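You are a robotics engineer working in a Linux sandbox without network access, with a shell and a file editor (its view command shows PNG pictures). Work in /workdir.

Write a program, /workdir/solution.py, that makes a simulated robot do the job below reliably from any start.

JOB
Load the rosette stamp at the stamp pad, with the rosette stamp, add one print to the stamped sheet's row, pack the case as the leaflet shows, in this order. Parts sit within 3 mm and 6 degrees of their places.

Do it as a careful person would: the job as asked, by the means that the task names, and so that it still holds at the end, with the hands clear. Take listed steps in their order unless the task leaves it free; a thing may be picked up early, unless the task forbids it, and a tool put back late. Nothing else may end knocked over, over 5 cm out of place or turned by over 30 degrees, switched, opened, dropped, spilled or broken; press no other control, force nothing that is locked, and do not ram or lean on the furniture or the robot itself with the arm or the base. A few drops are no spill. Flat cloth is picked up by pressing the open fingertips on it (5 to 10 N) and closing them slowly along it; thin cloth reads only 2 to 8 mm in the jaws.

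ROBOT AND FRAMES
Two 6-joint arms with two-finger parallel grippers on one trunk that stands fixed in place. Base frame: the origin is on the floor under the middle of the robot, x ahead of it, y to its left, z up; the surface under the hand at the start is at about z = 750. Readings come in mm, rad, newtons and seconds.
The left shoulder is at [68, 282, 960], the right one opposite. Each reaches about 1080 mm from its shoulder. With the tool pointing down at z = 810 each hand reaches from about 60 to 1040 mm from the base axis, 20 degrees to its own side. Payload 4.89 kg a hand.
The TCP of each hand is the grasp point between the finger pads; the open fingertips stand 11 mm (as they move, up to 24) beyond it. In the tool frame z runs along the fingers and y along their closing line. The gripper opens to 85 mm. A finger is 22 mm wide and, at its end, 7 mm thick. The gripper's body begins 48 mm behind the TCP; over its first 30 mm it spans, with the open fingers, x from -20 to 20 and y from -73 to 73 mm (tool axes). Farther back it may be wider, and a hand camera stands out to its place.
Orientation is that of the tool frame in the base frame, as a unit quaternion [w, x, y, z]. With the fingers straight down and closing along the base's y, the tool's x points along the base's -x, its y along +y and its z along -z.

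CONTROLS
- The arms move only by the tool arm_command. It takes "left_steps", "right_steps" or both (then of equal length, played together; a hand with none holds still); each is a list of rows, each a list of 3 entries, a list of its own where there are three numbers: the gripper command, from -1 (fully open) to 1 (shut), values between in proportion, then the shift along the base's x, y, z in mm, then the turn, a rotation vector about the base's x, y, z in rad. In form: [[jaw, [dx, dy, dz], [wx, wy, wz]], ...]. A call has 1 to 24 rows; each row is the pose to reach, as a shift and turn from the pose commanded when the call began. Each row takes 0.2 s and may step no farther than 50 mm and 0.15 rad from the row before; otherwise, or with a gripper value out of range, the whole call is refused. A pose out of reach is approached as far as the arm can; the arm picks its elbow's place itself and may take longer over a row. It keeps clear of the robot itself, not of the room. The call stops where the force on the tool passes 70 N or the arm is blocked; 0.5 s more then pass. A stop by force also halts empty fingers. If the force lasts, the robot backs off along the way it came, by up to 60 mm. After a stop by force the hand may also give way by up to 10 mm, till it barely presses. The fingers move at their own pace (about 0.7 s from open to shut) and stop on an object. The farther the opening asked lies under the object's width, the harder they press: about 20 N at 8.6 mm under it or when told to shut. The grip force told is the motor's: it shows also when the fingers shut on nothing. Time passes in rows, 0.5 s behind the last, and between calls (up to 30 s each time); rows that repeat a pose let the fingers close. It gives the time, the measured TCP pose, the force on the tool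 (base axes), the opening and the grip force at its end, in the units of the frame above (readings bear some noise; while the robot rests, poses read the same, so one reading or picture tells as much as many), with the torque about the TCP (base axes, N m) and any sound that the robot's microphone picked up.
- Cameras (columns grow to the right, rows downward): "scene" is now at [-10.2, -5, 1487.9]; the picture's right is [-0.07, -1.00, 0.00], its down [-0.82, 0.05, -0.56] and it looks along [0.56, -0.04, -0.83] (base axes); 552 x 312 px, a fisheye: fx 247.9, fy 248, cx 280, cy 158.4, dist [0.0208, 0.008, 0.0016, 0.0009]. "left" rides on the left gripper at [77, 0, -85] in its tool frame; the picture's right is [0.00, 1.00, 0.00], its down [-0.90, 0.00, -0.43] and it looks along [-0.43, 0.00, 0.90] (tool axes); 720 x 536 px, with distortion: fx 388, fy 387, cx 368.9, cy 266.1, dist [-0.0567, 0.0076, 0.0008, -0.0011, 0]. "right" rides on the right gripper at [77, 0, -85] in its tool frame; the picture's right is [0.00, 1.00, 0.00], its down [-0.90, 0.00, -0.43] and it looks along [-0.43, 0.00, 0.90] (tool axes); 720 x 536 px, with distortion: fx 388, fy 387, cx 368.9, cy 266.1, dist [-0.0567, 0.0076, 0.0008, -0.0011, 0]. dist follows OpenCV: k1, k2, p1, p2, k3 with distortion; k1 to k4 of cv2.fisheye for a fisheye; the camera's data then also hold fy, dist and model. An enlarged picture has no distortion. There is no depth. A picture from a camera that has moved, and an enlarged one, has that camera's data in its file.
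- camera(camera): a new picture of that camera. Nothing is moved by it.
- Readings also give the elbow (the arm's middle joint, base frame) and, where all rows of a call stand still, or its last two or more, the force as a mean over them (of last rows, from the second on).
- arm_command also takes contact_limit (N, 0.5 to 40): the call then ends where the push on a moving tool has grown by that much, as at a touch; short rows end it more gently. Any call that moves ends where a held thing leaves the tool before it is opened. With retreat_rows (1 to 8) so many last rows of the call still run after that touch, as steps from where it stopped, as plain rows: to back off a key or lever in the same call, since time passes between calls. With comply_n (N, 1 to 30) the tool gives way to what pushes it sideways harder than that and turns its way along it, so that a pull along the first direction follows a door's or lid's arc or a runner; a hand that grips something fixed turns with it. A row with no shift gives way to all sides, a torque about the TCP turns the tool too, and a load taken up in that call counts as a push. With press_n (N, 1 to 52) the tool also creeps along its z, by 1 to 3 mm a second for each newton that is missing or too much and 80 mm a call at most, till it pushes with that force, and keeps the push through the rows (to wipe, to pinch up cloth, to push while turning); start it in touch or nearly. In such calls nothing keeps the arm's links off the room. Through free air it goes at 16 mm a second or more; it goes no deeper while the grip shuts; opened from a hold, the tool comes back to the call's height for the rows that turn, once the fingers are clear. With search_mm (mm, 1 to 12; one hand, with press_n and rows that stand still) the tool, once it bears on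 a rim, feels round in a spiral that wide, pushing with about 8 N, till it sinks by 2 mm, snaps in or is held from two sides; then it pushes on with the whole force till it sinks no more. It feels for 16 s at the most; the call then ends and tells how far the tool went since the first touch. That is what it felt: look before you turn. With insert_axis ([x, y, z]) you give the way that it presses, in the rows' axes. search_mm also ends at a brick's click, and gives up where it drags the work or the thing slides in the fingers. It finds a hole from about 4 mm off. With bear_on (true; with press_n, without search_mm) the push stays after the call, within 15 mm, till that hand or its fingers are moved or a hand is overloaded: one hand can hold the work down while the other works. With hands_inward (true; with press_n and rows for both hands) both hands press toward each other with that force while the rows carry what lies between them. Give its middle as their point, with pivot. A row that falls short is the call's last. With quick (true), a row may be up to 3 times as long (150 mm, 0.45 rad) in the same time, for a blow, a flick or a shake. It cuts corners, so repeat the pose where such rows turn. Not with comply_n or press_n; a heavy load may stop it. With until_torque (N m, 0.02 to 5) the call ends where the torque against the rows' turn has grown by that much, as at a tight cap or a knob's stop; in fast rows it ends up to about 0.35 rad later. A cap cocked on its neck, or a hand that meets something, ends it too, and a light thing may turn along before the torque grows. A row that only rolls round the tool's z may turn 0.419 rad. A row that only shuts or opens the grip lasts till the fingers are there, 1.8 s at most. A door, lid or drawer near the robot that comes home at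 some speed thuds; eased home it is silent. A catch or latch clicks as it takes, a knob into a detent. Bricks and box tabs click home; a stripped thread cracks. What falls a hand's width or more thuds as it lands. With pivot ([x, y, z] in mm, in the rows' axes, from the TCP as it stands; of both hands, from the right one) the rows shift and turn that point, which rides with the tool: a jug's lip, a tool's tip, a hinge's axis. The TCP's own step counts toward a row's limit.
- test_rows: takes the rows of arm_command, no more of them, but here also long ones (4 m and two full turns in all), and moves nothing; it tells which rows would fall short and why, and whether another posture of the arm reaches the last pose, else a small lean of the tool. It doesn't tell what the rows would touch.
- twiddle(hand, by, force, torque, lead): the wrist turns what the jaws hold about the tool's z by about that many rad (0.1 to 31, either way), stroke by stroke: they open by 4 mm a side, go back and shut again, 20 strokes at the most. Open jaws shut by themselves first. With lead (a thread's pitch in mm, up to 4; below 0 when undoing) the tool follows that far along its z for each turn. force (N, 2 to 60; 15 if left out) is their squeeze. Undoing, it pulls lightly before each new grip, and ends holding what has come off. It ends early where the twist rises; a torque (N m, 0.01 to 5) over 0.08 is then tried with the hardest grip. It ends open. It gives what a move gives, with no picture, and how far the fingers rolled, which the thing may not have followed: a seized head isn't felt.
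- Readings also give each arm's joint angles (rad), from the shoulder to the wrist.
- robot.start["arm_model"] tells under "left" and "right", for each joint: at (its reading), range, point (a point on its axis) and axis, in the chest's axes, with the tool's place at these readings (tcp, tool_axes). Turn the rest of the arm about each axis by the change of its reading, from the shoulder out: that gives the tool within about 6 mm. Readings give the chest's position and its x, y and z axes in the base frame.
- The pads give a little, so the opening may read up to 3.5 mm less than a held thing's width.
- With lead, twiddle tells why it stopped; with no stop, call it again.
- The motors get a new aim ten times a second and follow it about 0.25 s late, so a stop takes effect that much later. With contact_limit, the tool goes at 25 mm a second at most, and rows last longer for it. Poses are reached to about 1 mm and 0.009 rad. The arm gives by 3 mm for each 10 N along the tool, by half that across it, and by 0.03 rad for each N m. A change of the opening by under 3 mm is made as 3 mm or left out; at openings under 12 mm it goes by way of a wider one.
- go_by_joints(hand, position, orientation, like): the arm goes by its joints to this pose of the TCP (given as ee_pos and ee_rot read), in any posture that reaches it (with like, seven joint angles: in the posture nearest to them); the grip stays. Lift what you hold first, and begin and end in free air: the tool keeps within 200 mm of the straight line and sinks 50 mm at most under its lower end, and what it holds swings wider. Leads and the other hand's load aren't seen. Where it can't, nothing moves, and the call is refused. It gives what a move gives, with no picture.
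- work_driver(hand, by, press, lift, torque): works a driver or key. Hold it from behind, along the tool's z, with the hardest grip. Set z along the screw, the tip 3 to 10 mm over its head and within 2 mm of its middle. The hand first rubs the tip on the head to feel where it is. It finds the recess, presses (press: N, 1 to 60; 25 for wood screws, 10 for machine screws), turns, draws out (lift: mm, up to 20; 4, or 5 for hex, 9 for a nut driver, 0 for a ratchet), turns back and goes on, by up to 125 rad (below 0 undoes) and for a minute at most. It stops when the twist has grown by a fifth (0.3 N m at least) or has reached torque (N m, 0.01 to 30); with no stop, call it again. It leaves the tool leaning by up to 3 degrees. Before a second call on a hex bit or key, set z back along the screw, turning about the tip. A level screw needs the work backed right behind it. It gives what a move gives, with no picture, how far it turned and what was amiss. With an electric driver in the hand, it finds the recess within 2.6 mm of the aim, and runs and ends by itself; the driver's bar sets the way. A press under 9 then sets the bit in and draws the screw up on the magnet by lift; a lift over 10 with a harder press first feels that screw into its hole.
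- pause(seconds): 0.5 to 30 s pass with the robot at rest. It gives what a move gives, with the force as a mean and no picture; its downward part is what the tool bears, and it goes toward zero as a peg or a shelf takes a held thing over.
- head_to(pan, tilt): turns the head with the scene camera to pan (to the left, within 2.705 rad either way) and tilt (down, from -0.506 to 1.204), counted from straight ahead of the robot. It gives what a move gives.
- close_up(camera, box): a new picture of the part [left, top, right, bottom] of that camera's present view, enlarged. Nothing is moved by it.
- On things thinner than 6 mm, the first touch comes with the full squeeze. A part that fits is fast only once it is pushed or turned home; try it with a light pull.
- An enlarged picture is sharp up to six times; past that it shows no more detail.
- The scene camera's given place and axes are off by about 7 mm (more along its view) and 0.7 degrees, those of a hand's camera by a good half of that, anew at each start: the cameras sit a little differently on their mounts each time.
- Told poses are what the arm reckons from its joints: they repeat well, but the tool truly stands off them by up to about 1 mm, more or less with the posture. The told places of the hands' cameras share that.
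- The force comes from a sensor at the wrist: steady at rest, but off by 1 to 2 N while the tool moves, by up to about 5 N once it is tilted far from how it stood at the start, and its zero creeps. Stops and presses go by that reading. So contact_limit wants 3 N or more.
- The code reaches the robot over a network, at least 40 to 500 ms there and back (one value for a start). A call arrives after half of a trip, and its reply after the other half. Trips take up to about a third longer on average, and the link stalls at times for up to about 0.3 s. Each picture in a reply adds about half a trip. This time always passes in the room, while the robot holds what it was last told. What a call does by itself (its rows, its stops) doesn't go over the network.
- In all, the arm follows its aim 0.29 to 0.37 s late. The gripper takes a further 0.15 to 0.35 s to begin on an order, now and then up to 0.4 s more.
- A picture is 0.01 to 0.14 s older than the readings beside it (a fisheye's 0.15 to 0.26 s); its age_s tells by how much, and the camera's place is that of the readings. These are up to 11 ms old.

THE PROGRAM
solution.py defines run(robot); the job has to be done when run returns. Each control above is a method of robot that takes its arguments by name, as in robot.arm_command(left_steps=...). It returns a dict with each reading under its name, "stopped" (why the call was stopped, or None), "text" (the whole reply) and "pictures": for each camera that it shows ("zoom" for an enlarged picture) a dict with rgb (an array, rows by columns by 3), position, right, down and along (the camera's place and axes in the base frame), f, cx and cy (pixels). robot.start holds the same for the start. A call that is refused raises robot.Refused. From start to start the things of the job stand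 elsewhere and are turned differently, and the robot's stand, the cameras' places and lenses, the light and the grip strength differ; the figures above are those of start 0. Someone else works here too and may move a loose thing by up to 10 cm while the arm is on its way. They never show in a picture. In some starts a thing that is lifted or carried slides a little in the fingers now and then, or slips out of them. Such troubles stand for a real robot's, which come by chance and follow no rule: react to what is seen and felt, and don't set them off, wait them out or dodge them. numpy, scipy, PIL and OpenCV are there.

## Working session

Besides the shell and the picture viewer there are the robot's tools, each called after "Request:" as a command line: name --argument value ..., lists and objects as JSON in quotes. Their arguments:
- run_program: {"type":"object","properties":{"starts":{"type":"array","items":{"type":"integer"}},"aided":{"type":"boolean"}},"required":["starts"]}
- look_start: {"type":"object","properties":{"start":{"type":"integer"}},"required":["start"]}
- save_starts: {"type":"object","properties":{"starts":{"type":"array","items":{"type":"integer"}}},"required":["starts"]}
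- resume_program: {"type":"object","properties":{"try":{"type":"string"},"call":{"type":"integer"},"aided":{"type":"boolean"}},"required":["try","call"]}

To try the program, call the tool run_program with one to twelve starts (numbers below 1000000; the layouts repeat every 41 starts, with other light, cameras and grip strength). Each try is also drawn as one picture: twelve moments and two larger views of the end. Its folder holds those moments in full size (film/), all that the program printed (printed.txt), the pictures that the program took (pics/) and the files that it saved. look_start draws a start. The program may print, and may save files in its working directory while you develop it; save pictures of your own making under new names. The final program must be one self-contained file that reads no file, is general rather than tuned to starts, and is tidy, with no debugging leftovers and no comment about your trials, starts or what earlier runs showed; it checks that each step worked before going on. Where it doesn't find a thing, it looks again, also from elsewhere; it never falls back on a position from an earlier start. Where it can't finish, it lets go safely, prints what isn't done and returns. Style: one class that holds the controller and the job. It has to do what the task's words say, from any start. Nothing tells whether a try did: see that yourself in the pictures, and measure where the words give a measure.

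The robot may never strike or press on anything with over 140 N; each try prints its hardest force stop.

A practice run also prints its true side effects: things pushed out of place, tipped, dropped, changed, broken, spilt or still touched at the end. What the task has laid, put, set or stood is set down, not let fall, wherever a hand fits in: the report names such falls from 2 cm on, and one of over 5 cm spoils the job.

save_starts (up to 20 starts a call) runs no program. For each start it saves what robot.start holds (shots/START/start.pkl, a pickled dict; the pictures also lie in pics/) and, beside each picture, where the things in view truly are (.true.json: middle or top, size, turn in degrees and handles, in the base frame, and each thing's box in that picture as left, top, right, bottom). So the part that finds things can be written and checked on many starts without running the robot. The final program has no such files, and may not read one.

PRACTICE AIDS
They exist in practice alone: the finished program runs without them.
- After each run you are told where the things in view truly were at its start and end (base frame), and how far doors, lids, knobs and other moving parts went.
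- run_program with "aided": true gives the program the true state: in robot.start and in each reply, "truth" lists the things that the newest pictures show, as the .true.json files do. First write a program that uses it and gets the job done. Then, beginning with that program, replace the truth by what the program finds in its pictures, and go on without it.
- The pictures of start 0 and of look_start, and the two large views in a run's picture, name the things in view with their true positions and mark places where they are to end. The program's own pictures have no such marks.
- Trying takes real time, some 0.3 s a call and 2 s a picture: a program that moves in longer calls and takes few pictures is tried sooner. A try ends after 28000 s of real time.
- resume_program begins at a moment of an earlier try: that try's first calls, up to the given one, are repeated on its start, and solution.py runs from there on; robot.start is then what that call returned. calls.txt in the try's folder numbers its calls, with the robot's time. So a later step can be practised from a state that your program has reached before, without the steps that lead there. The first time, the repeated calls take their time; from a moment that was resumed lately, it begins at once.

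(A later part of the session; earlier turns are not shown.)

View /tmp/m.png

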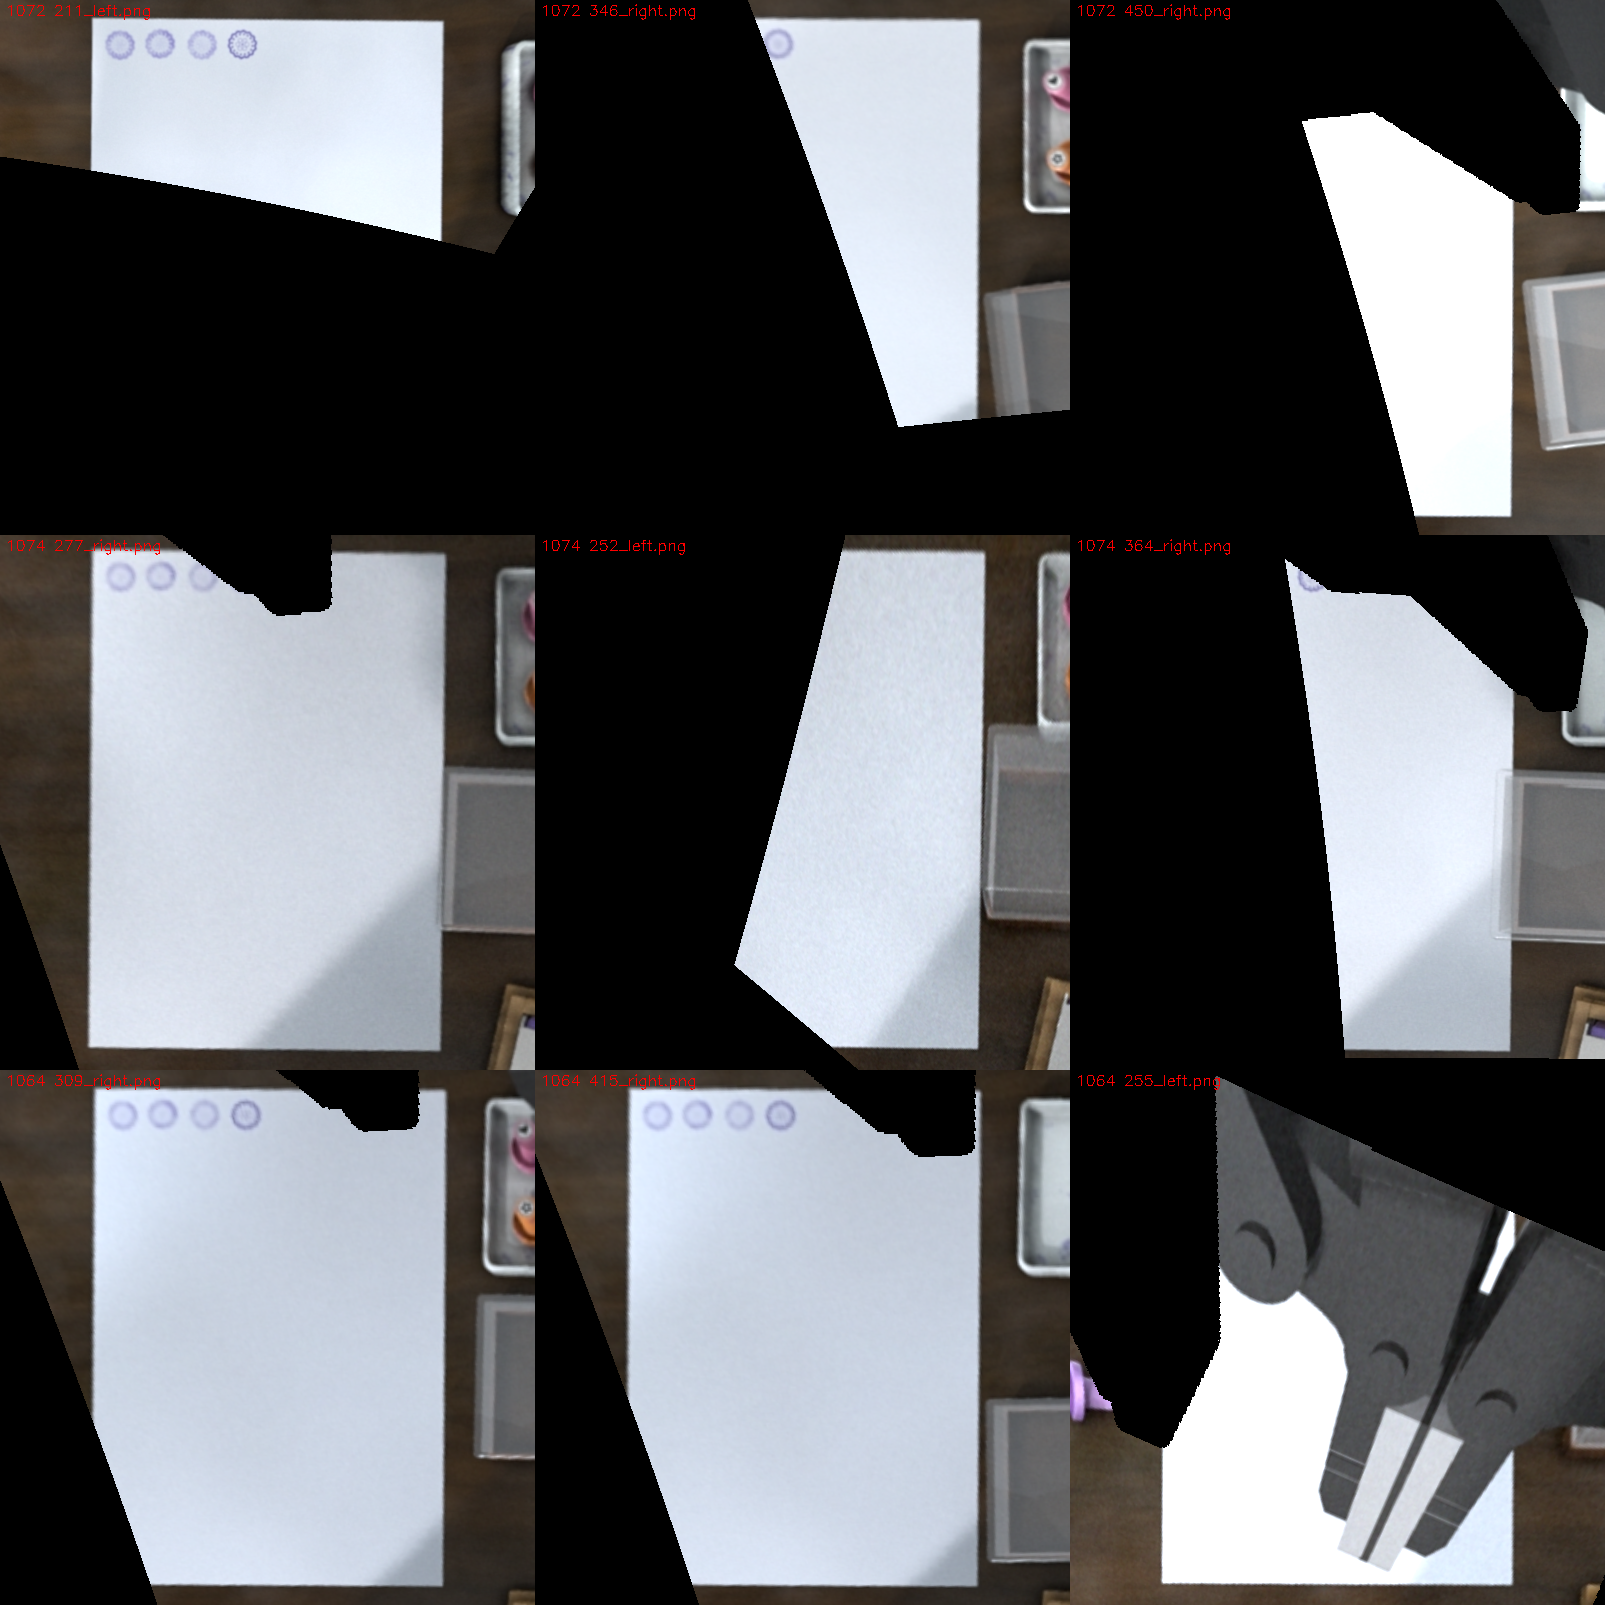

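View /workdir/runs/049_start1072/film.png

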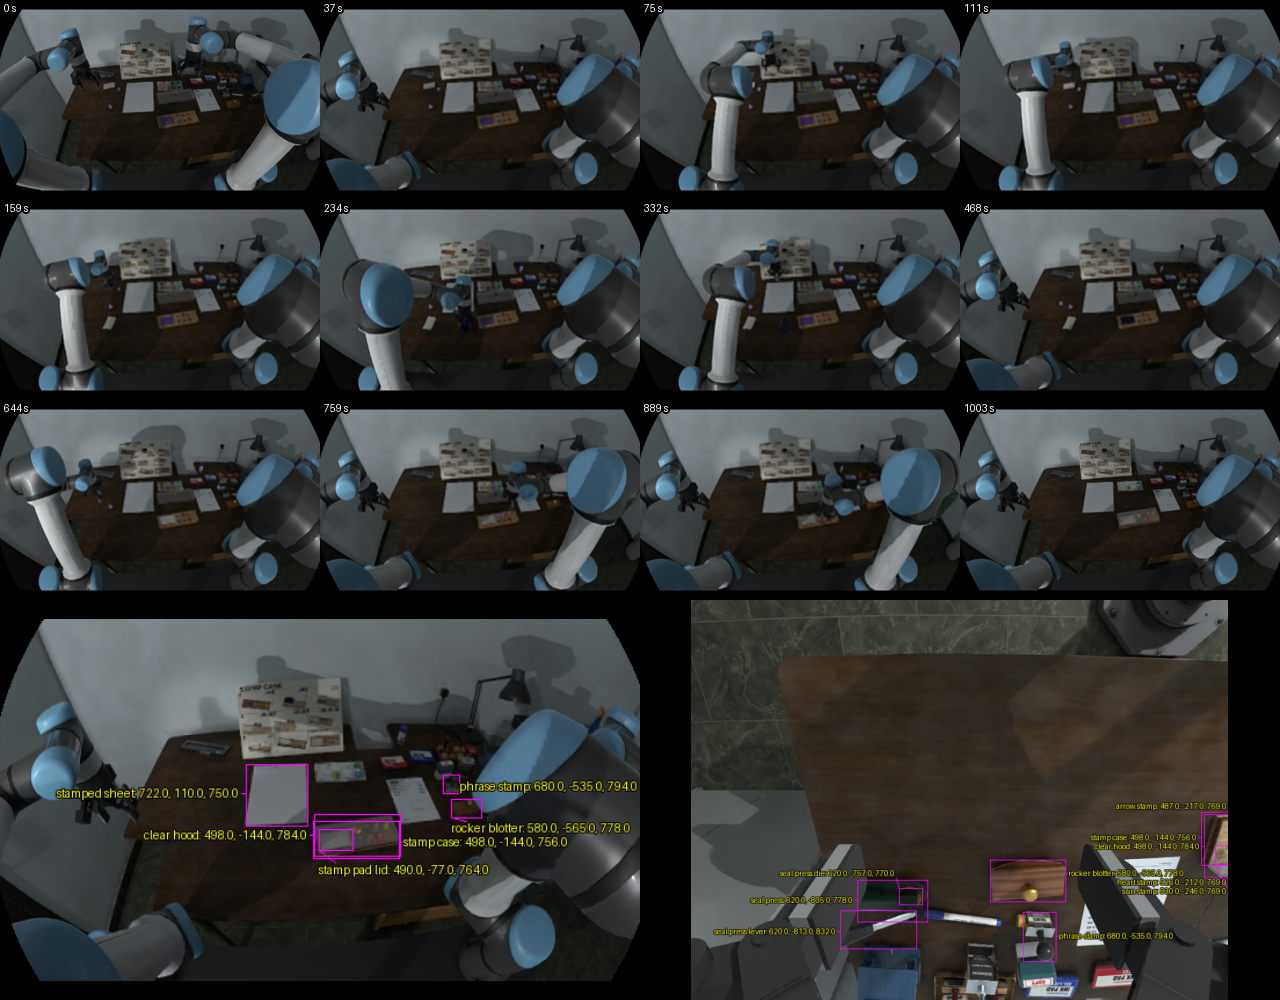

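```bash
cd /workdir; cmp solution.py runs/049_start1078/solution.py && echo same-as-tested; grep -n "open(\|truth\|pickle\|imwrite\|imread\|TODO\|^class \|print(" solution.py; grep -n -i "trial\|start [0-9]\|debug\|earlier run" solution.py; sed -n 1,25p solution.py; awk 'length>120' solution.py | wc -l; grep -c slipped runs/049_*/printed.txt
```

```text
same-as-tested
632:class Setback(Exception):
636:class StampJob:
1371:    def plan_print(self):
1391:    def press_print(self):
1414:    def make_print(self):
1418:            self.press_print()
1474:                print(f"Trying again: {setback}.")
1506:            print("The print is made and the case is packed.")
1508:            print(f"Stopped: {trouble}.")
1509:            print("Not done: " + "; ".join(title for title, *_ in steps[self.steps_done:]) + ".")
"""Ink the rosette stamp, add a print to the sheet's row and pack the stamp case.

Lengths are in mm and angles in rad. A pose is a 4 x 4 matrix. The frame of a thing lies under
its middle, with x along its length and z up. Things are found by their colours in the hand
cameras' pictures and then measured by fitting their shapes to the edges seen there.
"""
from collections import Counter
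from contextlib import suppress
from functools import lru_cache
from itertools import chain, cycle, product
from types import SimpleNamespace as Record

import cv2
import numpy as np
from scipy.ndimage import gaussian_filter1d
from scipy.spatial import ConvexHull
from scipy.spatial.transform import Rotation


# ---------------------------------------------------------------- poses and shapes

def pose(x=0.0, y=0.0, z=0.0, yaw=0.0, pitch=0.0, roll=0.0):
    matrix = np.eye(4)
    matrix[:3, :3] = Rotation.from_euler("ZYX", [yaw, pitch, roll]).as_matrix()
    matrix[:3, 3] = x, y, z
0
runs/049_start1063/printed.txt:0
runs/049_start1064/printed.txt:2
runs/049_start1069/printed.txt:0
runs/049_start1070/printed.txt:1
runs/049_start1071/printed.txt:0
runs/049_start1072/printed.txt:4
runs/049_start1073/printed.txt:0
runs/049_start1074/printed.txt:1
runs/049_start1075/printed.txt:0
runs/049_start1076/printed.txt:0
runs/049_start1077/printed.txt:0
runs/049_start1078/printed.txt:1
```

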